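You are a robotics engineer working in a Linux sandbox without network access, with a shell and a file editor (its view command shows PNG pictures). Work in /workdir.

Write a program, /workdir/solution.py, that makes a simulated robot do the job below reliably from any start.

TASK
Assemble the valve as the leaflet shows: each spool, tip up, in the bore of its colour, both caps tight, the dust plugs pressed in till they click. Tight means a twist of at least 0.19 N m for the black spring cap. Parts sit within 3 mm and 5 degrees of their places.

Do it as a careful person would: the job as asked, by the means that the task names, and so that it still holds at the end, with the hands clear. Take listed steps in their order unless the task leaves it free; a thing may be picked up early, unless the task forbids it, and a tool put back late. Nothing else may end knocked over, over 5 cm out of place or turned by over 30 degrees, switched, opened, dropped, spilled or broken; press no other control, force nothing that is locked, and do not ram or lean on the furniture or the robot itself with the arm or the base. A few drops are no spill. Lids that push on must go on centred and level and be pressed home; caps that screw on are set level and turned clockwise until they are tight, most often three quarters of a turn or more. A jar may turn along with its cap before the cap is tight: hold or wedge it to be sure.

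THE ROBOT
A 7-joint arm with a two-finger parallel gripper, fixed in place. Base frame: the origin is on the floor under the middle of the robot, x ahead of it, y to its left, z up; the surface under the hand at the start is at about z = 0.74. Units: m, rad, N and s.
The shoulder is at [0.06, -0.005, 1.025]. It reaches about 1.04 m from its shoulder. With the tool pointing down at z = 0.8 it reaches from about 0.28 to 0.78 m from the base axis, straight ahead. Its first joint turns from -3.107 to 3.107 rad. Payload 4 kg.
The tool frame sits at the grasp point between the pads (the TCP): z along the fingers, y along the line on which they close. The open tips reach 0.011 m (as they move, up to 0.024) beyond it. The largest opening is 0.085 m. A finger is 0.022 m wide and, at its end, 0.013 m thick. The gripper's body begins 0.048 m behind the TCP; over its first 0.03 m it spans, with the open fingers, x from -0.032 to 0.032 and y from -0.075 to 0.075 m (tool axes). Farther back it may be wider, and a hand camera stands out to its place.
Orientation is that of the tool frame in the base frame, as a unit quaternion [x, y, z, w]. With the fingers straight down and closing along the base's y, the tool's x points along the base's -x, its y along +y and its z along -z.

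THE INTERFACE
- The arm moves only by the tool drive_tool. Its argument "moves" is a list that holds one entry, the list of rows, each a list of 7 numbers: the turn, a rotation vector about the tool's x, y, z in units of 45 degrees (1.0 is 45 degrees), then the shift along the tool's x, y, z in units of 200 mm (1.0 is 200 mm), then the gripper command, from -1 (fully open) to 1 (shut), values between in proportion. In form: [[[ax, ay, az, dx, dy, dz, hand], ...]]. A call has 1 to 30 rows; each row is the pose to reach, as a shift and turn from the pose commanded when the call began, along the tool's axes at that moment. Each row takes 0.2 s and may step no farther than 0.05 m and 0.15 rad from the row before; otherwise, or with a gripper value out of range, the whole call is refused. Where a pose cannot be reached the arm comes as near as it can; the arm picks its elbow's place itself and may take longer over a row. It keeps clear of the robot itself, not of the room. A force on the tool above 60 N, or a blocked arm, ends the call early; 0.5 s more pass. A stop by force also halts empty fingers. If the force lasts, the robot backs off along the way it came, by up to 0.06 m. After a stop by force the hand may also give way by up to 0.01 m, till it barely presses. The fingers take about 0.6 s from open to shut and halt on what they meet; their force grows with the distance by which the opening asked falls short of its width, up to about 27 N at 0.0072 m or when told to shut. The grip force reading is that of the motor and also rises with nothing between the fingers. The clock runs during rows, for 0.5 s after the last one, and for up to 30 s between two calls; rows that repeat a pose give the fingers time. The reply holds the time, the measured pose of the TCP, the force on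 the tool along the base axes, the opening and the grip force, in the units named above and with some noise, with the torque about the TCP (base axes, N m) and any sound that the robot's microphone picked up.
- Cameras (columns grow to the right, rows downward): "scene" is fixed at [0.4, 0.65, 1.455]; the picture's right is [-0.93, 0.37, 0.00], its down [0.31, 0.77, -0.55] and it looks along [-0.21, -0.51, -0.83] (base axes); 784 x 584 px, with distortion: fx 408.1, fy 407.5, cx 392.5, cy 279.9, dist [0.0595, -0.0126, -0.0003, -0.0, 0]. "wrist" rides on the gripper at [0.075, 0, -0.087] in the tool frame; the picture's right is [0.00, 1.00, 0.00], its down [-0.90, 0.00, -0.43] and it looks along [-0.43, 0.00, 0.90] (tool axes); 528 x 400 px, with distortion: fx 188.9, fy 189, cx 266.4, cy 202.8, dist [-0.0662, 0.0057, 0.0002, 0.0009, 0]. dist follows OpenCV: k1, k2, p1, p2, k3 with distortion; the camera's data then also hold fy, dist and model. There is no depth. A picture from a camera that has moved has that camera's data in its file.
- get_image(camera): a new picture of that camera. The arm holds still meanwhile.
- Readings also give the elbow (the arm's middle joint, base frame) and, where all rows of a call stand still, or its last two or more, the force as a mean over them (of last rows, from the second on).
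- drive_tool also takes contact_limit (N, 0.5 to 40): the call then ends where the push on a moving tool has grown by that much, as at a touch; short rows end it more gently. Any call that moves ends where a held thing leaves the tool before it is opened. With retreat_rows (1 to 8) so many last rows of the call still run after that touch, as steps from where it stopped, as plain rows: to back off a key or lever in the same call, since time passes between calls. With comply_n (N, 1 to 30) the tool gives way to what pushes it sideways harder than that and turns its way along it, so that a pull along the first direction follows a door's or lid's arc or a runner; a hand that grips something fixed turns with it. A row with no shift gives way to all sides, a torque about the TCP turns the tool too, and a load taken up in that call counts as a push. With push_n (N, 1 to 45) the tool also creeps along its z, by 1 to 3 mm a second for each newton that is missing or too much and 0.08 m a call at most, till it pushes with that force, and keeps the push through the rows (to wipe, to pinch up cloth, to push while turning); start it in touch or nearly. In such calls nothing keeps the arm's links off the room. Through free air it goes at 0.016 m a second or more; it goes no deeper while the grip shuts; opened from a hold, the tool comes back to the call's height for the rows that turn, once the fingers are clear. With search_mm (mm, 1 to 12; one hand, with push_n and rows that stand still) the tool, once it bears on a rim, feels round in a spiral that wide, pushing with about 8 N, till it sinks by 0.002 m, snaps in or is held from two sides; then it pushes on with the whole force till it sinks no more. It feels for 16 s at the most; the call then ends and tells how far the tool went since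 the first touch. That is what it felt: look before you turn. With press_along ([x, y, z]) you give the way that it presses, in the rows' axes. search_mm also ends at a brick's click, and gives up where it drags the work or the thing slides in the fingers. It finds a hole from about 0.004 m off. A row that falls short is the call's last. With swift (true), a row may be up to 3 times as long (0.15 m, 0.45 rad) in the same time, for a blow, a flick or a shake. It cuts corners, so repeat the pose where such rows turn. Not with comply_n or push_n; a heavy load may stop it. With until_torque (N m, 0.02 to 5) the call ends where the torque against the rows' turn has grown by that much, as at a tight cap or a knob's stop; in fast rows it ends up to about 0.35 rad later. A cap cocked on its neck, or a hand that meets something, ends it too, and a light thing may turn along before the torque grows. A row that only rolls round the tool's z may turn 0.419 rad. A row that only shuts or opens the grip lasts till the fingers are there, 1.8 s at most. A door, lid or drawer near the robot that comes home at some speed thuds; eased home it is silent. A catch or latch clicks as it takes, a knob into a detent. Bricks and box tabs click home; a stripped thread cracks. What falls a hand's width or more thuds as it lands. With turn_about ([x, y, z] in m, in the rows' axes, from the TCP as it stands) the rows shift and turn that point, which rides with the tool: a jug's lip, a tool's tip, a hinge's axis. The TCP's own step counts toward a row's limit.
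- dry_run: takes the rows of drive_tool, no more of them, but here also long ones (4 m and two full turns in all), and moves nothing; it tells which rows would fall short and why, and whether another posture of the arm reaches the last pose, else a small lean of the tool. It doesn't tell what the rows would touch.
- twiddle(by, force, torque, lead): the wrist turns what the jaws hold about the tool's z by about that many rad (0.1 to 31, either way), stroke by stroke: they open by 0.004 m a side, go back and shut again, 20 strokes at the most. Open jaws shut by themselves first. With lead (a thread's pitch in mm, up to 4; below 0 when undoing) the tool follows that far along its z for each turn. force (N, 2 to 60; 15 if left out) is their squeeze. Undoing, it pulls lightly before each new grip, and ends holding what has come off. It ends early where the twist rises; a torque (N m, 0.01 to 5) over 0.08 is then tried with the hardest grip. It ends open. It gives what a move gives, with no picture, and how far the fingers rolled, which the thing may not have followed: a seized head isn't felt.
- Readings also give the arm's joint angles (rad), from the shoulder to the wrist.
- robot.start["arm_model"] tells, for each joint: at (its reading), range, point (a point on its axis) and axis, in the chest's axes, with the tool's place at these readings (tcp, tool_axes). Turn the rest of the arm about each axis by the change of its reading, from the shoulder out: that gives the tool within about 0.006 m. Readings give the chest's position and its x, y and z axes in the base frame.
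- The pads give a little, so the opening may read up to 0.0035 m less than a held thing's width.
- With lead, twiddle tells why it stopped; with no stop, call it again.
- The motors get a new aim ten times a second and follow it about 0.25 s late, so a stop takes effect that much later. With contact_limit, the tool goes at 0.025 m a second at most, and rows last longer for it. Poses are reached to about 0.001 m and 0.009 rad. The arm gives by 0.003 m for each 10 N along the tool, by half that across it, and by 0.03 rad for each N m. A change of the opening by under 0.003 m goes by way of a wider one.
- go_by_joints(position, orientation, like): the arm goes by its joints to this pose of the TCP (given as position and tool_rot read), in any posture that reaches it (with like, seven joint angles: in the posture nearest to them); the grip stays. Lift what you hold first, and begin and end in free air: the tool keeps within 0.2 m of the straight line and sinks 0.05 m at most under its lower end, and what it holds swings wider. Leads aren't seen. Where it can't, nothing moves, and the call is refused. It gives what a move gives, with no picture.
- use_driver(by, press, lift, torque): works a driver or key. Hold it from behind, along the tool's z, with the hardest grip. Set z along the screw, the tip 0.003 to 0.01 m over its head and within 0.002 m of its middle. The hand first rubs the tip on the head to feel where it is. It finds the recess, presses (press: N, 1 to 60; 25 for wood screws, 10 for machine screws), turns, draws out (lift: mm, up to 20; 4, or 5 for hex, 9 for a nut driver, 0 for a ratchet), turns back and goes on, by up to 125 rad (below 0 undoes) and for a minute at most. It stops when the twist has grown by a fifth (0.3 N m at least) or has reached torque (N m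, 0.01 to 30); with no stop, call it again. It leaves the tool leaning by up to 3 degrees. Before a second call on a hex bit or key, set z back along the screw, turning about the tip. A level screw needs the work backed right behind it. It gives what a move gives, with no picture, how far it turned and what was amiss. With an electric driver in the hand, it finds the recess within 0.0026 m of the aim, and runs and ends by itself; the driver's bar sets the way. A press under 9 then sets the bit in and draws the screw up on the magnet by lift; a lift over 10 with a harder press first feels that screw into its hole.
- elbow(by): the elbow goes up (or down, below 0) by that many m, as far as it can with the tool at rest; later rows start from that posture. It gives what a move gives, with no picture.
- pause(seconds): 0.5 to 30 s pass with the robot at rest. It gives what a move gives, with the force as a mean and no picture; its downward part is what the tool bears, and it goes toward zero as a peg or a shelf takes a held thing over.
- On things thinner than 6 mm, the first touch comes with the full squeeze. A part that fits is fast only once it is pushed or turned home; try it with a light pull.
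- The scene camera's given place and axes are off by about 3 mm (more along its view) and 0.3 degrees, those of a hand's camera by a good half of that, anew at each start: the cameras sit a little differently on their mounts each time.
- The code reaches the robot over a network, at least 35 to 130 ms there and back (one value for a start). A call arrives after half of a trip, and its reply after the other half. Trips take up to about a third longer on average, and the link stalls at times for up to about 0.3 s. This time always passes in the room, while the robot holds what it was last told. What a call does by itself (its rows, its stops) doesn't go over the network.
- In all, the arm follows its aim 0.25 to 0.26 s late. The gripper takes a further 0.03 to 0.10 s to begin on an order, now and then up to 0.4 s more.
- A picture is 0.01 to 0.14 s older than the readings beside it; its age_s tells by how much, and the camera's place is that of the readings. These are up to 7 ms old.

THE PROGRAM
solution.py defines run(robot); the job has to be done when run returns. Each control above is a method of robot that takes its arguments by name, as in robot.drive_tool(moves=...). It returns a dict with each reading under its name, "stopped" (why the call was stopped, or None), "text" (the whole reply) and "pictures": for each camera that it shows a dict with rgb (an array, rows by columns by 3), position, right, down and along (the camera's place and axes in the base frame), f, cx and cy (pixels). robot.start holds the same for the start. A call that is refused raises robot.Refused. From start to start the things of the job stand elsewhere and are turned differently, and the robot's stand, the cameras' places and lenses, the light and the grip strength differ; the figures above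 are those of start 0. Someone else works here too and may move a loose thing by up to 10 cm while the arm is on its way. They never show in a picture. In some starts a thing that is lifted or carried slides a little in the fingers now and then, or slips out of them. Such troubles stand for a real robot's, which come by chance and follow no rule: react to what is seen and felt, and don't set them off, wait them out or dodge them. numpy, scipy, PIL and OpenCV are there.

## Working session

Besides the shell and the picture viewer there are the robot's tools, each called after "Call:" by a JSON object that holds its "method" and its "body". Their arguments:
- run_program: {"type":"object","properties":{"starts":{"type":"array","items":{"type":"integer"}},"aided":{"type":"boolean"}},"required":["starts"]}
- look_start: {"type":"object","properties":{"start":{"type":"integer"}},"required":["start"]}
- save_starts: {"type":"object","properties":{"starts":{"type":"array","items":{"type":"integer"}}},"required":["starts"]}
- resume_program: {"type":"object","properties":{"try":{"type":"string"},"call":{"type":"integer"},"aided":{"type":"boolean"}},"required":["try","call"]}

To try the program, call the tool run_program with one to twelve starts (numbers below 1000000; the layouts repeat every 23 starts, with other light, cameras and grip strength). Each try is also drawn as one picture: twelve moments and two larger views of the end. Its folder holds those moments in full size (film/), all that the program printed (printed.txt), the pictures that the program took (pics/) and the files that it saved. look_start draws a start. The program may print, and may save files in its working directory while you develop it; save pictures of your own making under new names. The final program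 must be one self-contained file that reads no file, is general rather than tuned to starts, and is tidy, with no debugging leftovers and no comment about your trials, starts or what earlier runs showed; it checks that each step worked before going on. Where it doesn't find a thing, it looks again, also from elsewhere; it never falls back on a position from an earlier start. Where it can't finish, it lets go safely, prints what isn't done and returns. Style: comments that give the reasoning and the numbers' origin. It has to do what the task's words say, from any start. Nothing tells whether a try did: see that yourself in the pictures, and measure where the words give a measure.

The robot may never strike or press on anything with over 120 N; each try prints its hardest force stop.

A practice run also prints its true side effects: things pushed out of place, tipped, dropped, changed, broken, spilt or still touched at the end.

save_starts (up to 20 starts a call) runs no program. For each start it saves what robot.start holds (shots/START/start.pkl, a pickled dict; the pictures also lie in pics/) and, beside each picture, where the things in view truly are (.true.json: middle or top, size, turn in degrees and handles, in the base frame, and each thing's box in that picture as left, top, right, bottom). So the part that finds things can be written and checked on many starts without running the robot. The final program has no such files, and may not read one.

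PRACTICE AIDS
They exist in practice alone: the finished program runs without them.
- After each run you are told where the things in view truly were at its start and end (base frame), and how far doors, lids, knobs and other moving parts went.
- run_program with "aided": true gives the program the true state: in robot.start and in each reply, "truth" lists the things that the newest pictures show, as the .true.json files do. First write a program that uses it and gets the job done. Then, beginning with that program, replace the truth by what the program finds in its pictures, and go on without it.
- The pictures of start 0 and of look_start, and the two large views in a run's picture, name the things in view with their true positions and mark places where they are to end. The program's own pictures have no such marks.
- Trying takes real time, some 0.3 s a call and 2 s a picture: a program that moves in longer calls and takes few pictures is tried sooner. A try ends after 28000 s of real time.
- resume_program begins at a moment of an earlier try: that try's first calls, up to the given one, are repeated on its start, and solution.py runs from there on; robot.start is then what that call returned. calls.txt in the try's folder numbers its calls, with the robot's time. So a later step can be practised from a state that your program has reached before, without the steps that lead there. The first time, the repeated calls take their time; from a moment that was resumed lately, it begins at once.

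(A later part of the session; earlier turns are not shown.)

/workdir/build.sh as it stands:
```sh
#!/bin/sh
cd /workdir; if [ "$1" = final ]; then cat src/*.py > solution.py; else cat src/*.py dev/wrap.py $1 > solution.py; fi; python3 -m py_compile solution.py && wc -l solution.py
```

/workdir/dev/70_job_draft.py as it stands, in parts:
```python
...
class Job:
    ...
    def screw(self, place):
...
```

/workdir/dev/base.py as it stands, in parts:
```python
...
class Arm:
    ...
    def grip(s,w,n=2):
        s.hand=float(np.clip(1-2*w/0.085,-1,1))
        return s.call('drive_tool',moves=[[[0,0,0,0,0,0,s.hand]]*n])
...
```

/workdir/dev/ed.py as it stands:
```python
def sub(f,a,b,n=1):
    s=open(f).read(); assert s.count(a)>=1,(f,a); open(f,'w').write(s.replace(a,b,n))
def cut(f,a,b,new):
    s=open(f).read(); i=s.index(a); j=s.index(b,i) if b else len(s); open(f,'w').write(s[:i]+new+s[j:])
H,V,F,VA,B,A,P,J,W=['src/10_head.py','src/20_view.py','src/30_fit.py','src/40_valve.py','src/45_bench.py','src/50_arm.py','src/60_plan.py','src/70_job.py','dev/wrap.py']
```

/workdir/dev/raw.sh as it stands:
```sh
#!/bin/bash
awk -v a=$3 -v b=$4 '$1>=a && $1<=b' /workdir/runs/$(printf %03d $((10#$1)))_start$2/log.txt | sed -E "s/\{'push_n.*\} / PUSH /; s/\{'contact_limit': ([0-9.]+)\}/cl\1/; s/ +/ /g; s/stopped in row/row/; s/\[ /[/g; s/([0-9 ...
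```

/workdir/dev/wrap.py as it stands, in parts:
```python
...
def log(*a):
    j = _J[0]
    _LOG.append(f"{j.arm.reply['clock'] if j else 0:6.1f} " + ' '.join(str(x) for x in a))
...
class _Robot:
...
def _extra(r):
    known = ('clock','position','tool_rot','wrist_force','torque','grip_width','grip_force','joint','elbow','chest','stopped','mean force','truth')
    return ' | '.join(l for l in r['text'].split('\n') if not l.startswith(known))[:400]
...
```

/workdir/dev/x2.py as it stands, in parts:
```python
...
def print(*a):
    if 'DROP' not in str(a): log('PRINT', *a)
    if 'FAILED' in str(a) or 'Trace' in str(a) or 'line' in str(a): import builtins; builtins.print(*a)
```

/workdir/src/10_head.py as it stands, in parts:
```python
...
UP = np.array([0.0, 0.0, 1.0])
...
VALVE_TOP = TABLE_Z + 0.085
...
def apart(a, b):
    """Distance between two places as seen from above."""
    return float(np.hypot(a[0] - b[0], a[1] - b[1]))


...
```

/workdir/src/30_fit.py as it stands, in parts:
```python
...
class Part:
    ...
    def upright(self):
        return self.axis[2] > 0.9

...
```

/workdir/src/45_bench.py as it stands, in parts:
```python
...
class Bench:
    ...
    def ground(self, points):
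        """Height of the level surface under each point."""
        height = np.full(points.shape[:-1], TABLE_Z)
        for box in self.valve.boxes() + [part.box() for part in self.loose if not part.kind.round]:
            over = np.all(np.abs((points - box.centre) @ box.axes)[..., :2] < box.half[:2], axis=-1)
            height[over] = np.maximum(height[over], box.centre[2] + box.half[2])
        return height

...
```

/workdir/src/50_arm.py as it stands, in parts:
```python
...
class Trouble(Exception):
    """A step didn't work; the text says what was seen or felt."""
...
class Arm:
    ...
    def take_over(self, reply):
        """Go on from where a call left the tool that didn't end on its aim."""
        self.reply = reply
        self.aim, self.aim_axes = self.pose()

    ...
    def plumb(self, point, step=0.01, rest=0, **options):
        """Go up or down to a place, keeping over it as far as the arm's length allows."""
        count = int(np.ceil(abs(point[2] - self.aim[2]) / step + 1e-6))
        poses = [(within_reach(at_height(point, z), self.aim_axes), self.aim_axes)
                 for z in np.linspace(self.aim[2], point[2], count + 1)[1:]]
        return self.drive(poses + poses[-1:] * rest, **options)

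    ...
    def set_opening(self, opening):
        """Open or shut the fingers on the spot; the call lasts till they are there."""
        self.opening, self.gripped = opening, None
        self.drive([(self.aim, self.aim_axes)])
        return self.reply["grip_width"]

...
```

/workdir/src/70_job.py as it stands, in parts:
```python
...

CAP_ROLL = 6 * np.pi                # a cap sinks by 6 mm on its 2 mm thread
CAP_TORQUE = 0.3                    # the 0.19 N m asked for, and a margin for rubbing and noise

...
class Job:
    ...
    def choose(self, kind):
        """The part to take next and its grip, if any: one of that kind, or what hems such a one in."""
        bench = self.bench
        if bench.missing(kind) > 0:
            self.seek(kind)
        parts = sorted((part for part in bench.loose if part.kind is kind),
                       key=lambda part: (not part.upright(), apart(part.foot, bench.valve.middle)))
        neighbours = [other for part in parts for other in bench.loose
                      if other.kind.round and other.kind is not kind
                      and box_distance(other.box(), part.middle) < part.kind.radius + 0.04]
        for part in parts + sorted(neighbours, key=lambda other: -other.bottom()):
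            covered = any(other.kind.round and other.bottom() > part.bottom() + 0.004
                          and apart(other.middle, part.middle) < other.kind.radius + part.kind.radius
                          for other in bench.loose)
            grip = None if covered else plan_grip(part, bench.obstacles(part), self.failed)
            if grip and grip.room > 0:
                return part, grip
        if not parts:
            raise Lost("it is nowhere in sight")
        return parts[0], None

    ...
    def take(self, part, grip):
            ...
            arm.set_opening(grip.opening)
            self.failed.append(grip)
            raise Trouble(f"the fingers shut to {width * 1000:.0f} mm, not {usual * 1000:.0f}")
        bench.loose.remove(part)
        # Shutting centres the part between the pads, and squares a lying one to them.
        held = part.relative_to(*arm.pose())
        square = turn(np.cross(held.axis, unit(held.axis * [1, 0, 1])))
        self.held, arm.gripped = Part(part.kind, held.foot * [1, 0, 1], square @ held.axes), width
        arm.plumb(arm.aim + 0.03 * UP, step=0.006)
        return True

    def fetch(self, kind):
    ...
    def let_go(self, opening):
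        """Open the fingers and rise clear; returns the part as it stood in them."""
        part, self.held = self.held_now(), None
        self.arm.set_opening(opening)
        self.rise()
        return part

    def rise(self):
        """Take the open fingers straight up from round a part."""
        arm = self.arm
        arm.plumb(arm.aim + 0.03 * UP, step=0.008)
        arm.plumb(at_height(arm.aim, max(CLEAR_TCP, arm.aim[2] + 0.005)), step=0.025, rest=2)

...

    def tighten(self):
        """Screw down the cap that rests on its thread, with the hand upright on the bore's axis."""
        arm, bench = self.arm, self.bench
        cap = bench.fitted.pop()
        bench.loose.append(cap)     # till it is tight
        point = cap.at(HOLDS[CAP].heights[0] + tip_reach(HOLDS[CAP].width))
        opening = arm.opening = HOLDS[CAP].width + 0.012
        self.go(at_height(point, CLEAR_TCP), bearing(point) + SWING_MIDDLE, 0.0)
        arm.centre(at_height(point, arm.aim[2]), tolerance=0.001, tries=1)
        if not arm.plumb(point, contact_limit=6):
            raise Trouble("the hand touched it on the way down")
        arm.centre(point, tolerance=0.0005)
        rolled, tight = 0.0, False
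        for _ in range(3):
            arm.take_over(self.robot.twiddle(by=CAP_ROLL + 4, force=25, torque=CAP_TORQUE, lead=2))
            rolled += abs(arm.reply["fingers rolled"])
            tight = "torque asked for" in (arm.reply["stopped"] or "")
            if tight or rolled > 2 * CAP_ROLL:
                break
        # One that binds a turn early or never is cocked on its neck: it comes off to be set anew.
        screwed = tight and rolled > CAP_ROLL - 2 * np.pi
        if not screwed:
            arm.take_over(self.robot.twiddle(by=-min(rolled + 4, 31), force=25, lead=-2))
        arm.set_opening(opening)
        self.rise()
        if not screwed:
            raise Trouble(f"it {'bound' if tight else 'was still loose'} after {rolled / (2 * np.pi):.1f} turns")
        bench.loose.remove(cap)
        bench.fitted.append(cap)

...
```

Call:
{"method": "run_program", "body": {"starts": [13,14,16,18,20,22,10,11], "aided": true}}

```text
start 13: the program ran to its end; ended at 926 s after 364 calls; force stops 0; side effects: none; picture: runs/018_start13/film.png
truly, at the start (base frame, m): blue-tipped spool middle [0.237, 0.554, 0.803], turned -43.0 degrees; orange wiper ring middle [0.292, 0.397, 0.744], turned 175.0 degrees; green spring middle [0.505, 0.238, 0.755], turned -9.0 degrees; yellow-tipped spool middle [0.185, 0.601, 0.803], turned -43.0 degrees; orange wiper ring middle [0.379, 0.715, 0.744], turned 81.0 degrees; green spring middle [0.135, 0.442, 0.755], turned -153.0 degrees; black spring cap middle [0.623, 0.315, 0.767], turned 90.0 degrees; black spring cap middle [0.316, 0.32, 0.767], turned 128.0 degrees; red dust plug middle [0.608, 0.21, 0.752], turned 95.0 degrees; red dust plug middle [0.587, 0.154, 0.752], turned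 23.0 degrees; red dust plug middle [0.445, 0.094, 0.752], turned -83.0 degrees
truly, at the end (base frame, m): yellow-tipped spool middle [0.473, 0.374, 0.811], turned -78.0 degrees; orange wiper ring middle [0.473, 0.374, 0.839], turned 57.0 degrees; green spring middle [0.473, 0.374, 0.859], turned 169.0 degrees; black spring cap middle [0.623, 0.315, 0.767], turned 90.0 degrees; black spring cap middle [0.416, 0.431, 0.857], turned -114.0 degrees; red dust plug middle [0.608, 0.21, 0.752], turned 95.0 degrees; red dust plug middle [0.587, 0.154, 0.752], turned 23.0 degrees; red dust plug middle [0.445, 0.094, 0.752], turned -83.0 degrees; graded spool pallet middle [0.211, 0.578, 0.757], turned -43.0 degrees; dust plug rack middle [0.498, 0.145, 0.749], turned -45.0 degrees; leaflet middle [0.717, 0.584, 0.873], turned -45.0 degrees
spring cap: it bound after 0.9 turns
spring cap: the arm didn't get to its place (stopped in row 9: the arm was blocked; the commanded pose is now the measured one)
spring cap: it slipped out of the fingers
spring cap: it slipped out of the fingers
spring cap: the arm didn't get to its place (stopped in row 10: the arm was blocked; the commanded pose is now the measured one)
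spring cap: it slipped out of the fingers
spring cap: the arm didn't get to its place (stopped in row 10: the arm was blocked; the commanded pose is now the measured one)
spring cap: it slipped out of the fingers
Stopped: the spring cap couldn't be fitted.  Not done: spring cap at the blue bore, spring cap at the yellow bore, dust plug at port 1, dust plug at port 2, dust plug at port 3

start 14: the program ran to its end; ended at 1655 s after 675 calls; force stops 1, the hardest at 60 N; side effects: none; picture: runs/018_start14/film.png
truly, at the start (base frame, m): blue-tipped spool middle [0.195, 0.542, 0.803], turned -9.0 degrees; orange wiper ring middle [0.262, 0.782, 0.744], turned 128.0 degrees; green spring middle [0.3, 0.638, 0.755], turned 162.0 degrees; yellow-tipped spool middle [0.126, 0.553, 0.803], turned -9.0 degrees; orange wiper ring middle [0.32, 0.347, 0.744], turned -144.0 degrees; green spring middle [0.536, 0.357, 0.755], turned 52.0 degrees; black spring cap middle [0.543, 0.209, 0.767], turned 121.0 degrees; black spring cap middle [0.397, 0.148, 0.767], turned -116.0 degrees; red dust plug middle [0.289, 0.267, 0.752], turned -116.0 degrees; red dust plug middle [0.491, 0.431, 0.752], turned 1.0 degrees; red dust plug middle [0.253, 0.31, 0.752], turned 26.0 degrees; dust plug rack middle [0.463, 0.18, 0.749], turned -45.0 degrees
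truly, at the end (base frame, m): orange wiper ring middle [0.437, 0.409, 0.839], turned 94.0 degrees; green spring middle [0.437, 0.41, 0.859], turned 150.0 degrees; yellow-tipped spool middle [0.437, 0.409, 0.811], turned -45.0 degrees; black spring cap middle [0.381, 0.466, 0.857], turned -143.0 degrees; black spring cap middle [0.177, 0.41, 0.767], turned -61.0 degrees; red dust plug middle [0.289, 0.267, 0.752], turned -116.0 degrees; red dust plug middle [0.491, 0.431, 0.752], turned 1.0 degrees; red dust plug middle [0.253, 0.31, 0.752], turned 26.0 degrees; graded spool pallet middle [0.16, 0.547, 0.757], turned -9.0 degrees; dust plug rack middle [0.463, 0.18, 0.749], turned -45.0 degrees
wiper ring: the fingers shut to 0 mm, not 31
spring cap: it bound after 0.9 turns
spring cap: the arm didn't get to its place (stopped in row 10: the arm was blocked; the commanded pose is now the measured one)
spring cap: it slipped out of the fingers
spring cap: it stops short of its seat
spring cap: it stops short of its seat
spring cap: it stops short of its seat
spring cap: it stops short of its seat
spring cap: it stops short of its seat
Stopped: the spring cap couldn't be fitted.  Not done: spring cap at the blue bore, spring cap at the yellow bore, dust plug at port 1, dust plug at port 2, dust plug at port 3

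start 16: the program ran to its end; ended at 696 s after 296 calls; force stops 0; side effects: none; picture: runs/018_start16/film.png
truly, at the start (base frame, m): blue-tipped spool middle [0.207, 0.607, 0.803], turned -76.0 degrees; orange wiper ring middle [0.088, 0.752, 0.744], turned -36.0 degrees; green spring middle [0.522, 0.493, 0.755], turned -66.0 degrees; yellow-tipped spool middle [0.19, 0.675, 0.803], turned -76.0 degrees; orange wiper ring middle [0.042, 0.682, 0.744], turned -140.0 degrees; green spring middle [0.284, 0.484, 0.755], turned 154.0 degrees; black spring cap middle [0.311, 0.413, 0.767], turned -152.0 degrees; black spring cap middle [0.557, 0.443, 0.767], turned -125.0 degrees; red dust plug middle [0.458, 0.444, 0.752], turned -123.0 degrees; red dust plug middle [0.511, 0.352, 0.752], turned 153.0 degrees; red dust plug middle [0.551, 0.372, 0.752], turned -38.0 degrees; dust plug rack middle [0.463, 0.322, 0.749], turned -45.0 degrees
truly, at the end (base frame, m): yellow-tipped spool middle [0.438, 0.551, 0.811], turned -98.0 degrees; orange wiper ring middle [0.438, 0.551, 0.839], turned -174.0 degrees; green spring middle [0.438, 0.551, 0.859], turned 144.0 degrees; black spring cap middle [0.381, 0.607, 0.857], turned 19.0 degrees; black spring cap middle [0.557, 0.443, 0.767], turned -125.0 degrees; red dust plug middle [0.458, 0.444, 0.752], turned -123.0 degrees; red dust plug middle [0.511, 0.352, 0.752], turned 153.0 degrees; red dust plug middle [0.551, 0.372, 0.752], turned -38.0 degrees; graded spool pallet middle [0.198, 0.641, 0.757], turned -76.0 degrees; dust plug rack middle [0.463, 0.322, 0.749], turned -45.0 degrees; leaflet middle [0.701, 0.706, 0.873], turned -54.0 degrees
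spring cap: it bound after 0.9 turns
spring cap: the arm didn't get to its place (stopped in row 10: the arm was blocked; the commanded pose is now the measured one)
spring cap: it slipped out of the fingers
spring cap: the arm didn't get to its place (stopped in row 10: the arm was blocked; the commanded pose is now the measured one)
spring cap: it slipped out of the fingers
spring cap: the arm didn't get to its place (stopped in row 10: the arm was blocked; the commanded pose is now the measured one)
spring cap: it slipped out of the fingers
spring cap: the arm didn't get to its place (stopped in row 10: the arm was blocked; the commanded pose is now the measured one)
Stopped: the spring cap couldn't be fitted.  Not done: spring cap at the blue bore, spring cap at the yellow bore, dust plug at port 1, dust plug at port 2, dust plug at port 3

start 18: the program ran to its end; ended at 905 s after 367 calls; force stops 0; side effects: none; picture: runs/018_start18/film.png
truly, at the start (base frame, m): blue-tipped spool middle [0.631, 0.304, 0.803], turned -106.0 degrees; orange wiper ring middle [0.754, 0.349, 0.744], turned 53.0 degrees; green spring middle [0.464, 0.373, 0.755], turned 71.0 degrees; yellow-tipped spool middle [0.65, 0.371, 0.803], turned -106.0 degrees; orange wiper ring middle [0.505, 0.075, 0.744], turned 35.0 degrees; green spring middle [0.475, 0.45, 0.755], turned 42.0 degrees; black spring cap middle [0.716, 0.135, 0.767], turned -3.0 degrees; black spring cap middle [0.58, -0.061, 0.767], turned -104.0 degrees; red dust plug middle [0.614, -0.115, 0.752], turned 94.0 degrees; red dust plug middle [0.431, 0.052, 0.752], turned -57.0 degrees; red dust plug middle [0.491, 0.079, 0.761], turned 81.0 degrees; dust plug rack middle [0.505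, -0.1, 0.749], turned -90.0 degrees
truly, at the end (base frame, m): yellow-tipped spool middle [0.649, 0.08, 0.811], turned -130.0 degrees; orange wiper ring middle [0.649, 0.08, 0.839], turned 33.0 degrees; green spring middle [0.649, 0.079, 0.859], turned 5.0 degrees; black spring cap middle [0.649, 0.16, 0.857], turned 120.0 degrees; black spring cap middle [0.58, -0.061, 0.767], turned -104.0 degrees; red dust plug middle [0.614, -0.115, 0.752], turned 94.0 degrees; red dust plug middle [0.431, 0.052, 0.752], turned -57.0 degrees; red dust plug middle [0.474, 0.257, 0.752], turned 103.0 degrees; graded spool pallet middle [0.64, 0.337, 0.757], turned -106.0 degrees; leaflet middle [0.922, 0.167, 0.873], turned -97.0 degrees; dust plug rack middle [0.505, -0.1, 0.749], turned -90.0 degrees
spring cap: it bound after 0.9 turns
spring cap: the arm didn't get to its place (stopped in row 10: the arm was blocked; the commanded pose is now the measured one)
spring cap: it slipped out of the fingers
spring cap: the arm didn't get to its place (stopped in row 10: the arm was blocked; the commanded pose is now the measured one)
spring cap: it slipped out of the fingers
spring cap: the arm didn't get to its place (stopped in row 10: the arm was blocked; the commanded pose is now the measured one)
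spring cap: it slipped out of the fingers
spring cap: it slipped out of the fingers
Stopped: the spring cap couldn't be fitted.  Not done: spring cap at the blue bore, spring cap at the yellow bore, dust plug at port 1, dust plug at port 2, dust plug at port 3

start 20: the program ran to its end; ended at 1441 s after 616 calls; force stops 1, the hardest at 60 N; side effects: none; picture: runs/018_start20/film.png
truly, at the start (base frame, m): blue-tipped spool middle [0.356, 0.674, 0.803], turned -21.0 degrees; orange wiper ring middle [0.202, 0.771, 0.744], turned 160.0 degrees; green spring middle [0.295, 0.459, 0.755], turned -23.0 degrees; yellow-tipped spool middle [0.291, 0.7, 0.803], turned -21.0 degrees; orange wiper ring middle [0.162, 0.677, 0.744], turned 83.0 degrees; green spring middle [0.506, 0.436, 0.755], turned -76.0 degrees; black spring cap middle [0.509, 0.342, 0.767], turned -64.0 degrees; black spring cap middle [0.595, 0.272, 0.767], turned 108.0 degrees; red dust plug middle [0.153, 0.455, 0.752], turned 162.0 degrees; red dust plug middle [0.444, 0.424, 0.752], turned 129.0 degrees; red dust plug middle [0.235, 0.445, 0.752], turned 26.0 degrees; dust plug rack middle [0.428, 0.286, 0.749], turned -45.0 degrees
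truly, at the end (base frame, m): orange wiper ring middle [0.402, 0.515, 0.839], turned 136.0 degrees; yellow-tipped spool middle [0.402, 0.516, 0.811], turned -37.0 degrees; green spring middle [0.403, 0.515, 0.859], turned -64.0 degrees; black spring cap middle [0.346, 0.572, 0.856], turned -132.0 degrees; black spring cap middle [0.094, 0.548, 0.767], turned -168.0 degrees; red dust plug middle [0.153, 0.455, 0.752], turned 162.0 degrees; red dust plug middle [0.444, 0.424, 0.752], turned 129.0 degrees; red dust plug middle [0.235, 0.445, 0.752], turned 26.0 degrees; graded spool pallet middle [0.323, 0.687, 0.757], turned -21.0 degrees
spring cap: it bound after 0.9 turns
spring cap: the arm didn't get to its place (stopped in row 10: the arm was blocked; the commanded pose is now the measured one)
spring cap: it slipped out of the fingers
spring cap: it stops short of its seat
spring cap: it stops short of its seat
spring cap: it stops short of its seat
spring cap: it stops short of its seat
spring cap: it stops short of its seat
Stopped: the spring cap couldn't be fitted.  Not done: spring cap at the blue bore, spring cap at the yellow bore, dust plug at port 1, dust plug at port 2, dust plug at port 3

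start 22: the program ran to its end; ended at 1085 s after 398 calls; force stops 0; side effects: none; picture: runs/018_start22/film.png
truly, at the start (base frame, m): blue-tipped spool middle [0.607, 0.49, 0.803], turned -55.0 degrees; orange wiper ring middle [0.715, 0.283, 0.744], turned -19.0 degrees; green spring middle [0.428, 0.067, 0.755], turned -42.0 degrees; yellow-tipped spool middle [0.567, 0.547, 0.803], turned -55.0 degrees; green spring middle [0.442, -0.055, 0.755], turned -56.0 degrees; black spring cap middle [0.494, -0.191, 0.767], turned -5.0 degrees; black spring cap middle [0.457, 0.155, 0.767], turned -139.0 degrees; red dust plug middle [0.548, 0.114, 0.752], turned 113.0 degrees; red dust plug middle [0.599, 0.041, 0.752], turned 76.0 degrees; red dust plug middle [0.712, 0.105, 0.752], turned -34.0 degrees; dust plug rack middle [0.505, 0.0, 0.749], turned -90.0 degrees
truly, at the end (base frame, m): orange wiper ring middle [0.649, 0.18, 0.839], turned -8.0 degrees; yellow-tipped spool middle [0.649, 0.18, 0.811], turned -83.0 degrees; green spring middle [0.649, 0.179, 0.859], turned -31.0 degrees; black spring cap middle [0.702, 0.391, 0.762], turned 8.0 degrees; black spring cap middle [0.649, 0.26, 0.857], turned -91.0 degrees; red dust plug middle [0.548, 0.114, 0.752], turned 113.0 degrees; red dust plug middle [0.599, 0.041, 0.752], turned 76.0 degrees; red dust plug middle [0.712, 0.105, 0.752], turned -34.0 degrees; graded spool pallet middle [0.587, 0.519, 0.757], turned -55.0 degrees; leaflet middle [0.899, 0.101, 0.873], turned -75.0 degrees; dust plug rack middle [0.505, 0.0, 0.749], turned -90.0 degrees
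spring cap: it bound after 0.9 turns
spring cap: the arm didn't get to its place (stopped in row 10: the arm was blocked; the commanded pose is now the measured one)
spring cap: it slipped out of the fingers
spring cap: the arm didn't get to its place (stopped in row 7: the arm was blocked; the commanded pose is now the measured one)
spring cap: it slipped out of the fingers
spring cap: it bound after 1.7 turns
spring cap: the arm didn't get to its place (stopped in row 10: the arm was blocked; the commanded pose is now the measured one)
spring cap: it slipped out of the fingers
Stopped: the spring cap couldn't be fitted.  Not done: spring cap at the blue bore, spring cap at the yellow bore, dust plug at port 1, dust plug at port 2, dust plug at port 3

start 10: the program ran to its end; ended at 786 s after 368 calls; force stops 0; side effects: none; picture: runs/018_start10/film.png
truly, at the start (base frame, m): blue-tipped spool middle [0.441, 0.422, 0.803], turned -56.0 degrees; orange wiper ring middle [0.359, 0.367, 0.744], turned 173.0 degrees; green spring middle [0.492, 0.097, 0.755], turned 70.0 degrees; yellow-tipped spool middle [0.402, 0.48, 0.803], turned -56.0 degrees; orange wiper ring middle [0.298, 0.344, 0.744], turned 166.0 degrees; black spring cap middle [0.451, 0.182, 0.767], turned -158.0 degrees; black spring cap middle [0.668, 0.017, 0.767], turned 32.0 degrees; red dust plug middle [0.665, -0.156, 0.752], turned -146.0 degrees; red dust plug middle [0.487, 0.006, 0.752], turned -86.0 degrees; red dust plug middle [0.685, 0.217, 0.752], turned 141.0 degrees; dust plug rack middle [0.569, 0.004, 0.749], turned -45.0 degrees
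truly, at the end (base frame, m): green spring middle [0.544, 0.233, 0.859], turned 45.0 degrees; yellow-tipped spool middle [0.544, 0.233, 0.811], turned -85.0 degrees; orange wiper ring middle [0.544, 0.233, 0.839], turned 136.0 degrees; black spring cap middle [0.487, 0.289, 0.857], turned -41.0 degrees; black spring cap middle [0.668, 0.017, 0.767], turned 32.0 degrees; red dust plug middle [0.665, -0.156, 0.752], turned -146.0 degrees; red dust plug middle [0.487, 0.006, 0.752], turned -86.0 degrees; red dust plug middle [0.685, 0.217, 0.752], turned 141.0 degrees; graded spool pallet middle [0.421, 0.451, 0.757], turned -56.0 degrees; leaflet middle [0.644, 0.493, 0.873], turned -38.0 degrees; dust plug rack middle [0.569, 0.004, 0.749], turned -45.0 degrees
spring cap: it bound after 0.9 turns
spring cap: it slipped out of the fingers
spring cap: it slipped out of the fingers
spring cap: it slipped out of the fingers
spring cap: it slipped out of the fingers
spring cap: it slipped out of the fingers
spring cap: it slipped out of the fingers
spring cap: it slipped out of the fingers
Stopped: the spring cap couldn't be fitted.  Not done: spring cap at the blue bore, spring cap at the yellow bore, dust plug at port 1, dust plug at port 2, dust plug at port 3

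start 11: the program ran to its end; ended at 1619 s after 652 calls; force stops 0; side effects: none; picture: runs/018_start11/film.png
truly, at the start (base frame, m): blue-tipped spool middle [0.664, -0.002, 0.803], turned -98.0 degrees; orange wiper ring middle [0.537, -0.144, 0.744], turned 153.0 degrees; green spring middle [0.479, -0.073, 0.755], turned -48.0 degrees; yellow-tipped spool middle [0.673, 0.067, 0.803], turned -98.0 degrees; orange wiper ring middle [0.433, -0.217, 0.744], turned 50.0 degrees; green spring middle [0.523, -0.276, 0.755], turned -167.0 degrees; black spring cap middle [0.766, -0.086, 0.767], turned 53.0 degrees; black spring cap middle [0.803, -0.207, 0.767], turned 78.0 degrees; red dust plug middle [0.727, -0.459, 0.752], turned -172.0 degrees; red dust plug middle [0.637, -0.334, 0.752], turned -167.0 degrees; red dust plug middle [0.484, -0.444, 0.75], turned -26.0 degrees; graded spool pallet middle [0.669, 0.032, 0.757], turned -98.0 degrees
truly, at the end (base frame, m): green spring middle [0.648, -0.22, 0.859], turned -58.0 degrees; yellow-tipped spool middle [0.649, -0.22, 0.811], turned -124.0 degrees; orange wiper ring middle [0.649, -0.22, 0.839], turned 58.0 degrees; black spring cap middle [0.649, -0.14, 0.856], turned 27.0 degrees; black spring cap middle [0.543, 0.082, 0.767], turned 114.0 degrees; red dust plug middle [0.727, -0.459, 0.752], turned -172.0 degrees; red dust plug middle [0.637, -0.334, 0.752], turned -167.0 degrees; red dust plug middle [0.484, -0.444, 0.75], turned -26.0 degrees; graded spool pallet middle [0.669, 0.032, 0.757], turned -98.0 degrees
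spring cap: it bound after 0.9 turns
spring cap: the arm didn't get to its place (stopped in row 10: the arm was blocked; the commanded pose is now the measured one)
spring cap: it slipped out of the fingers
spring cap: it stops short of its seat
spring cap: it stops short of its seat
spring cap: it stops short of its seat
spring cap: it stops short of its seat
spring cap: it stops short of its seat
Stopped: the spring cap couldn't be fitted.  Not done: spring cap at the blue bore, spring cap at the yellow bore, dust plug at port 1, dust plug at port 2, dust plug at port 3
```

```bash
cd /workdir && grep -h "twiddle" runs/018_start{13,16,22}/log.txt | cut -c1-330; t=$(grep "twiddle {'by': -" runs/018_start16/log.txt | head -1 | awk '{print $1}'); dev/raw.sh 18 16 $t $(python3 -c "print($t+62)") 200 | grep -v " d2 " | tail -n +2 | head -50; grep -h " spot " runs/018_start*/log.txt | awk '{printf "%s:%s ",$3,$4}'
```

```text
 383.9 twiddle {'by': 22.84955592153876, 'force': 25, 'torque': 0.3, 'lead': 2} | None | fingers rolled: 15.882 | strokes: 6 [0.4163, 0.4302, 0.8748]
 449.3 twiddle {'by': 22.84955592153876, 'force': 25, 'torque': 0.3, 'lead': 2} | the twist at the wrist rose to the torque asked for | fingers rolled: 2.496 | strokes: 3 [0.4164, 0.4306, 0.8743]
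 476.4 twiddle {'by': -23, 'force': 25, 'lead': -2} | None | fingers rolled: -14.853 | strokes: 6 [0.4166, 0.4304, 0.8801]
 348.5 twiddle {'by': 22.84955592153876, 'force': 25, 'torque': 0.3, 'lead': 2} | None | fingers rolled: 15.533 | strokes: 6 [0.3812, 0.6076, 0.8741]
 413.5 twiddle {'by': 22.84955592153876, 'force': 25, 'torque': 0.3, 'lead': 2} | the twist at the wrist rose to the torque asked for | fingers rolled: 3.194 | strokes: 4 [0.381, 0.6071, 0.8735]
 450.9 twiddle {'by': -23, 'force': 25, 'lead': -2} | None | fingers rolled: -12.584 | strokes: 6 [0.3811, 0.6075, 0.8783]
 365.6 twiddle {'by': 22.84955592153876, 'force': 25, 'torque': 0.3, 'lead': 2} | None | fingers rolled: 15.533 | strokes: 6 [0.6485, 0.2594, 0.8746]
 430.5 twiddle {'by': 22.84955592153876, 'force': 25, 'torque': 0.3, 'lead': 2} | the twist at the wrist rose to the torque asked for | fingers rolled: 3.142 | strokes: 4 [0.6486, 0.2596, 0.8732]
 467.1 twiddle {'by': -23, 'force': 25, 'lead': -2} | None | fingers rolled: -12.409 | strokes: 6 [0.6482, 0.2605, 0.8768]
 906.2 twiddle {'by': 22.84955592153876, 'force': 25, 'torque': 0.3, 'lead': 2} | the twist at the wrist rose to the torque asked for | stops so far: 2 | fingers rolled: 10.821 | strokes: 6 [0.6482, 0.2598, 0.8752]
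 963.2 twiddle {'by': -14.821, 'force': 25, 'lead': -2} | None | stops so far: 2 | fingers rolled: -12.933 | strokes: 6 [0.6492, 0.2601, 0.8788]
1:0.107 2:0.29 3:0.35 4:0.544 1:0.274 2:0.104 3:0.211 4:0.513 1:0.366 2:0.225 3:0.322 4:0.511 1:0.119 2:0.349 3:0.329 4:0.513 1:0.383 2:0.042 3:0.415 4:0.542 1:0.241 2:0.145 3:0.328 4:0.504 1:0.364 2:0.053 3:0.36 4:0.523 1:0.261 2:0.262 3:0.363 4:0.513 
```

```bash
cd /workdir && cat > /tmp/e.py <<'EOF'
exec(open('dev/ed.py').read())
sub(J,"""        parts = sorted((part for part in bench.loose if part.kind is kind),
                       key=lambda part: (not part.upright(), apart(part.foot, bench.valve.middle)))
""","""        parts = sorted((part for part in bench.loose if part.kind is kind),
                       key=lambda part: (not part.upright(), apart(part.foot, bench.valve.middle)))
        # One that has fallen onto the valve is in the others' way.
        parts = [part for part in parts if bench.ground(part.middle) > VALVE_TOP - 0.01] or parts
""")
sub(J,"""        arm.plumb(arm.aim + 0.03 * UP, step=0.006)
        return True
""","""        if not arm.plumb(arm.aim + 0.03 * UP, step=0.006, contact_limit=15):
            self.failed.append(grip)
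            self.let_go(grip.opening)
            raise Trouble("it doesn't come up with a light pull")
        return True
""")
cut(J,"        rolled, tight = 0.0, False\n","        arm.set_opening(opening)\n        self.rise()\n        if not screwed",'''        rolled, stop = self.screw(1, torque=CAP_TORQUE)
        tight = "torque asked for" in stop
        # One that binds a turn early or never is cocked on its neck: it comes off to be set anew.
        screwed = tight and rolled > CAP_ROLL - 2 * np.pi
        if not screwed:
            self.screw(-1)
''')
sub(J,"    def tighten(self):",'''    def screw(self, sense, **options):
        """Turn the cap between the fingers till it stops or comes off.  Gives the roll and the stop."""
        rolled = 0.0
        for _ in range(3):          # a call makes six strokes, two turns or more
            self.arm.take_over(self.robot.twiddle(by=sense * (CAP_ROLL + 4), force=25, lead=sense * 2, **options))
            rolled += abs(self.arm.reply["fingers rolled"])
            if self.arm.reply["stopped"]:
                break
        return rolled, self.arm.reply["stopped"] or ""

    def tighten(self):''')
EOF
python3 /tmp/e.py; cat > dev/x3.py <<'EOF'

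# ---- practice: force the rarely used paths (cap undo)
_X = {'undone': False}
def _tw(s, **k):
    if k['by'] < 0: _X['undone'] = True
    r = s._r.twiddle(**k); log('twiddle', k, '|', r['stopped'], '|', _extra(r), r.get('position'), r['grip_width'])
    if not _X['undone']: r = dict(r); r['fingers rolled'] *= .3
    return r
_Robot.twiddle = _tw
EOF
./build.sh dev/x3.py
```

```text
1693 solution.py
```

Call:
{"method": "run_program", "body": {"starts": [16,18,22,20], "aided": true}}

```text
start 16: the program ran to its end; ended at 1008 s after 343 calls; force stops 0; side effects: none; picture: runs/019_start16/film.png
truly, at the start (base frame, m): blue-tipped spool middle [0.207, 0.607, 0.803], turned -76.0 degrees; orange wiper ring middle [0.088, 0.752, 0.744], turned -36.0 degrees; green spring middle [0.522, 0.493, 0.755], turned -66.0 degrees; yellow-tipped spool middle [0.19, 0.675, 0.803], turned -76.0 degrees; orange wiper ring middle [0.042, 0.682, 0.744], turned -140.0 degrees; green spring middle [0.284, 0.484, 0.755], turned 154.0 degrees; black spring cap middle [0.311, 0.413, 0.767], turned -152.0 degrees; black spring cap middle [0.557, 0.443, 0.767], turned -125.0 degrees; red dust plug middle [0.458, 0.444, 0.752], turned -123.0 degrees; red dust plug middle [0.511, 0.352, 0.752], turned 153.0 degrees; red dust plug middle [0.551, 0.372, 0.752], turned -38.0 degrees; dust plug rack middle [0.463, 0.322, 0.749], turned -45.0 degrees
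truly, at the end (base frame, m): black spring cap middle [0.381, 0.607, 0.852], turned 30.0 degrees; black spring cap middle [0.438, 0.551, 0.853], turned -108.0 degrees; red dust plug middle [0.334, 0.572, 0.829], turned -40.0 degrees; red dust plug middle [0.368, 0.538, 0.829], turned 175.0 degrees; red dust plug middle [0.402, 0.504, 0.829], turned -20.0 degrees; dust plug rack middle [0.463, 0.322, 0.749], turned -45.0 degrees; graded spool pallet middle [0.198, 0.641, 0.757], turned -76.0 degrees; leaflet middle [0.701, 0.706, 0.873], turned -54.0 degrees
spring cap: it bound after 0.9 turns
The valve is assembled.

start 18: the program ran to its end; ended at 1030 s after 382 calls; force stops 0; side effects: none; picture: runs/019_start18/film.png
truly, at the start (base frame, m): blue-tipped spool middle [0.631, 0.304, 0.803], turned -106.0 degrees; orange wiper ring middle [0.754, 0.349, 0.744], turned 53.0 degrees; green spring middle [0.464, 0.373, 0.755], turned 71.0 degrees; yellow-tipped spool middle [0.65, 0.371, 0.803], turned -106.0 degrees; orange wiper ring middle [0.505, 0.075, 0.744], turned 35.0 degrees; green spring middle [0.475, 0.45, 0.755], turned 42.0 degrees; black spring cap middle [0.716, 0.135, 0.767], turned -3.0 degrees; black spring cap middle [0.58, -0.061, 0.767], turned -104.0 degrees; red dust plug middle [0.614, -0.115, 0.752], turned 94.0 degrees; red dust plug middle [0.431, 0.052, 0.752], turned -57.0 degrees; red dust plug middle [0.491, 0.079, 0.761], turned 81.0 degrees; dust plug rack middle [0.505, -0.1, 0.749], turned -90.0 degrees
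truly, at the end (base frame, m): black spring cap middle [0.649, 0.16, 0.853], turned -57.0 degrees; black spring cap middle [0.649, 0.08, 0.852], turned -90.0 degrees; red dust plug middle [0.591, 0.072, 0.829], turned 112.0 degrees; red dust plug middle [0.591, 0.12, 0.829], turned -52.0 degrees; red dust plug middle [0.591, 0.168, 0.829], turned 90.0 degrees; dust plug rack middle [0.505, -0.1, 0.749], turned -90.0 degrees; graded spool pallet middle [0.64, 0.337, 0.757], turned -106.0 degrees; leaflet middle [0.922, 0.167, 0.873], turned -97.0 degrees
spring cap: it bound after 0.9 turns
The valve is assembled.

start 22: the program ran to its end; ended at 1190 s after 445 calls; force stops 0; side effects: none; picture: runs/019_start22/film.png
truly, at the start (base frame, m): blue-tipped spool middle [0.607, 0.49, 0.803], turned -55.0 degrees; orange wiper ring middle [0.715, 0.283, 0.744], turned -19.0 degrees; green spring middle [0.428, 0.067, 0.755], turned -42.0 degrees; yellow-tipped spool middle [0.567, 0.547, 0.803], turned -55.0 degrees; green spring middle [0.442, -0.055, 0.755], turned -56.0 degrees; black spring cap middle [0.494, -0.191, 0.767], turned -5.0 degrees; black spring cap middle [0.457, 0.155, 0.767], turned -139.0 degrees; red dust plug middle [0.548, 0.114, 0.752], turned 113.0 degrees; red dust plug middle [0.599, 0.041, 0.752], turned 76.0 degrees; red dust plug middle [0.712, 0.105, 0.752], turned -34.0 degrees; dust plug rack middle [0.505, 0.0, 0.749], turned -90.0 degrees
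truly, at the end (base frame, m): orange wiper ring middle [0.649, 0.18, 0.839], turned 4.0 degrees; yellow-tipped spool middle [0.649, 0.18, 0.811], turned -84.0 degrees; green spring middle [0.649, 0.18, 0.859], turned -31.0 degrees; black spring cap middle [0.494, -0.191, 0.767], turned -5.0 degrees; black spring cap middle [0.649, 0.26, 0.858], turned 9.0 degrees; red dust plug middle [0.548, 0.114, 0.752], turned 113.0 degrees; red dust plug middle [0.599, 0.041, 0.752], turned 76.0 degrees; red dust plug middle [0.712, 0.105, 0.752], turned -34.0 degrees; leaflet middle [0.899, 0.101, 0.873], turned -75.0 degrees; graded spool pallet middle [0.587, 0.519, 0.757], turned -55.0 degrees; dust plug rack middle [0.505, 0.0, 0.749], turned -90.0 degrees
spring cap: it bound after 0.9 turns
spring cap: it doesn't come up with a light pull
spring cap: it doesn't come up with a light pull
spring cap: it doesn't come up with a light pull
spring cap: it doesn't come up with a light pull
spring cap: it doesn't come up with a light pull
spring cap: it doesn't come up with a light pull
spring cap: it doesn't come up with a light pull
Stopped: the spring cap couldn't be fitted.  Not done: spring cap at the blue bore, spring cap at the yellow bore, dust plug at port 1, dust plug at port 2, dust plug at port 3

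start 20: the program ran to its end; ended at 1035 s after 370 calls; force stops 0; side effects: none; picture: runs/019_start20/film.png
truly, at the start (base frame, m): blue-tipped spool middle [0.356, 0.674, 0.803], turned -21.0 degrees; orange wiper ring middle [0.202, 0.771, 0.744], turned 160.0 degrees; green spring middle [0.295, 0.459, 0.755], turned -23.0 degrees; yellow-tipped spool middle [0.291, 0.7, 0.803], turned -21.0 degrees; orange wiper ring middle [0.162, 0.677, 0.744], turned 83.0 degrees; green spring middle [0.506, 0.436, 0.755], turned -76.0 degrees; black spring cap middle [0.509, 0.342, 0.767], turned -64.0 degrees; black spring cap middle [0.595, 0.272, 0.767], turned 108.0 degrees; red dust plug middle [0.153, 0.455, 0.752], turned 162.0 degrees; red dust plug middle [0.444, 0.424, 0.752], turned 129.0 degrees; red dust plug middle [0.235, 0.445, 0.752], turned 26.0 degrees; dust plug rack middle [0.428, 0.286, 0.749], turned -45.0 degrees
truly, at the end (base frame, m): black spring cap middle [0.346, 0.572, 0.853], turned 80.0 degrees; black spring cap middle [0.402, 0.515, 0.852], turned 138.0 degrees; red dust plug middle [0.367, 0.469, 0.829], turned 141.0 degrees; red dust plug middle [0.299, 0.537, 0.829], turned -152.0 degrees; red dust plug middle [0.333, 0.503, 0.829], turned 19.0 degrees; dust plug rack middle [0.428, 0.286, 0.749], turned -45.0 degrees; graded spool pallet middle [0.323, 0.687, 0.757], turned -21.0 degrees; leaflet middle [0.54, 0.774, 0.873], turned -55.0 degrees
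spring cap: it bound after 0.9 turns
The valve is assembled.
```

```bash
cd /workdir && grep -h "twiddle" runs/019_start{16,22}/log.txt | sed "s/'force': 25, //; s/22.84955592153876/22.8/" | cut -c1-250; t=$(grep "twiddle {'by': -" runs/019_start22/log.txt | tail -1 | awk '{print $1}'); dev/raw.sh 19 22 $t $(python3 -c "print($t+55)") 170 | grep -v " d2 \| pic \| d[12][0-9] " | tail -n +2 | head -24
```

```text
 332.4 twiddle {'by': 22.8, 'lead': 2, 'torque': 0.3} | None | fingers rolled: 15.359 | strokes: 6 [0.3814, 0.6072, 0.8731] 0.0667
 397.5 twiddle {'by': 22.8, 'lead': 2, 'torque': 0.3} | the twist at the wrist rose to the torque asked for | fingers rolled: 3.543 | strokes: 4 [0.3806, 0.6065, 0.8728] 0.0659
 435.3 twiddle {'by': -22.8, 'lead': -2} | None | fingers rolled: -12.409 | strokes: 6 [0.3809, 0.6075, 0.8776] 0.064
 505.0 twiddle {'by': -22.8, 'lead': -2} | it turns too hard, or the strokes slip, at about 0.62 N m | fingers rolled: -9.617 | strokes: 6 [0.3809, 0.6065, 0.8804] 0.0645
 639.5 twiddle {'by': 22.8, 'lead': 2, 'torque': 0.3} | None | fingers rolled: 15.359 | strokes: 6 [0.3812, 0.6071, 0.8741] 0.0662
 704.1 twiddle {'by': 22.8, 'lead': 2, 'torque': 0.3} | the twist at the wrist rose to the torque asked for | fingers rolled: 3.351 | strokes: 4 [0.3809, 0.6065, 0.8745] 0.0655
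 788.7 twiddle {'by': 22.8, 'lead': 2, 'torque': 0.3} | None | fingers rolled: 15.533 | strokes: 6 [0.4377, 0.5512, 0.8746] 0.0639
 853.1 twiddle {'by': 22.8, 'lead': 2, 'torque': 0.3} | the twist at the wrist rose to the torque asked for | fingers rolled: 3.142 | strokes: 4 [0.4378, 0.5512, 0.8737] 0.0639
 357.5 twiddle {'by': 22.8, 'lead': 2, 'torque': 0.3} | None | fingers rolled: 15.533 | strokes: 6 [0.6488, 0.2595, 0.874] 0.0643
 422.4 twiddle {'by': 22.8, 'lead': 2, 'torque': 0.3} | the twist at the wrist rose to the torque asked for | fingers rolled: 3.142 | strokes: 4 [0.6491, 0.2602, 0.8734] 0.064
 459.2 twiddle {'by': -22.8, 'lead': -2} | None | fingers rolled: -12.409 | strokes: 6 [0.649, 0.2598, 0.8781] 0.064
 527.7 twiddle {'by': -22.8, 'lead': -2} | None | fingers rolled: -10.594 | strokes: 6 [0.649, 0.2603, 0.8812] 0.065
 604.6 twiddle {'by': -22.8, 'lead': -2} | the grip shut on nothing | fingers rolled: -7.261 | strokes: 4 [0.6252, 0.2898, 0.8851] 0.0002
```

```bash
cd /workdir && grep "cl\?ontact_limit': 15" runs/019_start22/log.txt | awk '$1>600' | cut -c1-230 | head -3; grep -h "d[56] {'contact_limit': 15" runs/019_start16/log.txt | cut -c1-150 | tr -s ' ' | head -12
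cat > /tmp/e.py <<'EOF'
exec(open('dev/ed.py').read())
cut(J,"    def screw(self","    def tighten(self):",'''    def screw(self, angle, **options):
        """Turn the cap between the fingers by an angle, or till it stops.  Gives the roll and the stop."""
        sense, rolled, stop = np.sign(angle), 0.0, ""
        for _ in range(4):          # a call makes six strokes, some two turns
            self.arm.take_over(self.robot.twiddle(by=sense * min(abs(angle) - rolled, CAP_ROLL + 4), force=25,
                                                  lead=sense * CAP_PITCH, **options))
            rolled, stop = rolled + abs(self.arm.reply["fingers rolled"]), self.arm.reply["stopped"] or ""
            if stop or rolled > abs(angle) - 0.5:
                break
        return rolled, stop

''')
sub(J,"self.screw(1, torque=CAP_TORQUE)","self.screw(2.5 * CAP_ROLL, torque=CAP_TORQUE)")
sub(J,"self.screw(-1)","self.screw(-min(rolled, CAP_ROLL) - np.pi)")
sub(J,"CAP_ROLL = 6 * np.pi                # a cap sinks by 6 mm on its 2 mm thread\n","CAP_PITCH, CAP_ROLL = 2.0, 6 * np.pi        # mm and rad: a cap sinks by 6 mm in three turns\n")
sub(J,"CAP_TORQUE = 0.3                    #","CAP_TORQUE = 0.3                            #")
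EOF
python3 /tmp/e.py; cat > dev/x3.py <<'EOF'

# ---- practice: force the rarely used paths (cap undo)
_X = {'n': 0}
_screw0 = Job.screw
def _screw(self, angle, **k):
    _X['n'] += 1
    if _X['n'] == 1:
        rolled, stop = _screw0(self, _ANG[int(self.bench.valve.middle[0] * 1e5) % 3], **k); return rolled, 'torque asked for' if rolled < 12 else ''
    return _screw0(self, angle, **k)
_ANG = (3.0, 9.0, 30.0)
Job.screw = _screw
EOF
./build.sh dev/x3.py
```

```text
 699.3      d6 {'contact_limit': 15} z0.8804 err[ -0.3   -0.03 -28.32] foot[ 0.69 -0.04  1.41] Fh[ 0.62 -0.83 -0.4 ] w0.0424 stopped in row 4: the force on the tool changed by 
 775.0      d6 {'contact_limit': 15} z0.8780 err[ -0.24  -0.12 -30.14] foot[-0.48 -0.32 -0.48] Fh[ 0.5  -0.87  0.  ] w0.0426 stopped in row 4: the force on the tool changed by 
 848.1      d6 {'contact_limit': 15} z0.8778 err[ -0.24   0.06 -30.29] foot[ 0.23  0.25 -0.63] Fh[0.73 0.68 0.4 ] w0.0425 stopped in row 4: the force on the tool changed by 
 71.5 d6 {'contact_limit': 15} z0.8831 err[ 0.51 -0.03 -0.57] F[ 0.2 -0.1 -2.9] w0.0213 
 110.5 d6 {'contact_limit': 15} z0.8834 err[ 0.3 -0.34 0.08] F[ 0.1 0. -2.7] w0.0218 
 153.6 d6 {'contact_limit': 15} z0.7970 err[ 0.07 -0.56 0.54] F[ 0. -0.5 -0.1] w0.0307 
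 192.9 d6 {'contact_limit': 15} z0.7962 err[1.15 1.11 0.91] F[0.6 0.1 1. ] w0.0304 
 232.8 d6 {'contact_limit': 15} z0.7993 err[0.31 0.33 0.83] F[-0.2 -0.2 -0.7] w0.0278 
 269.3 d6 {'contact_limit': 15} z0.7980 err[-0.11 0.29 -0.47] F[-0.3 1. -0.7] w0.0289 
 304.1 d6 {'contact_limit': 15} z0.8182 err[-1.3 -0.33 0.48] F[ 0.1 -1. -0.5] w0.0437 
 614.7 d6 {'contact_limit': 15} z0.9088 err[ 0.75 -0.39 -0.38] foot[-0.34 0.93 29.8 ] Fh[ 0.58 -0.03 -0.6 ] w0.0439 
 763.3 d6 {'contact_limit': 15} z0.8181 err[0.85 0.01 0.38] F[ 0.1 -0.5 -0.8] w0.0429 
 912.8 d6 {'contact_limit': 15} z0.8062 err[0.01 0.24 0.06] F[-0.2 -0.2 -0.1] w0.0156 
 950.6 d6 {'contact_limit': 15} z0.8062 err[0.17 0.79 0.06] F[-0.6 1.4 0. ] w0.016 
 986.7 d6 {'contact_limit': 15} z0.8062 err[-0.57 0.66 0.06] F[1.1 0.2 1.1] w0.0154 
1696 solution.py
```

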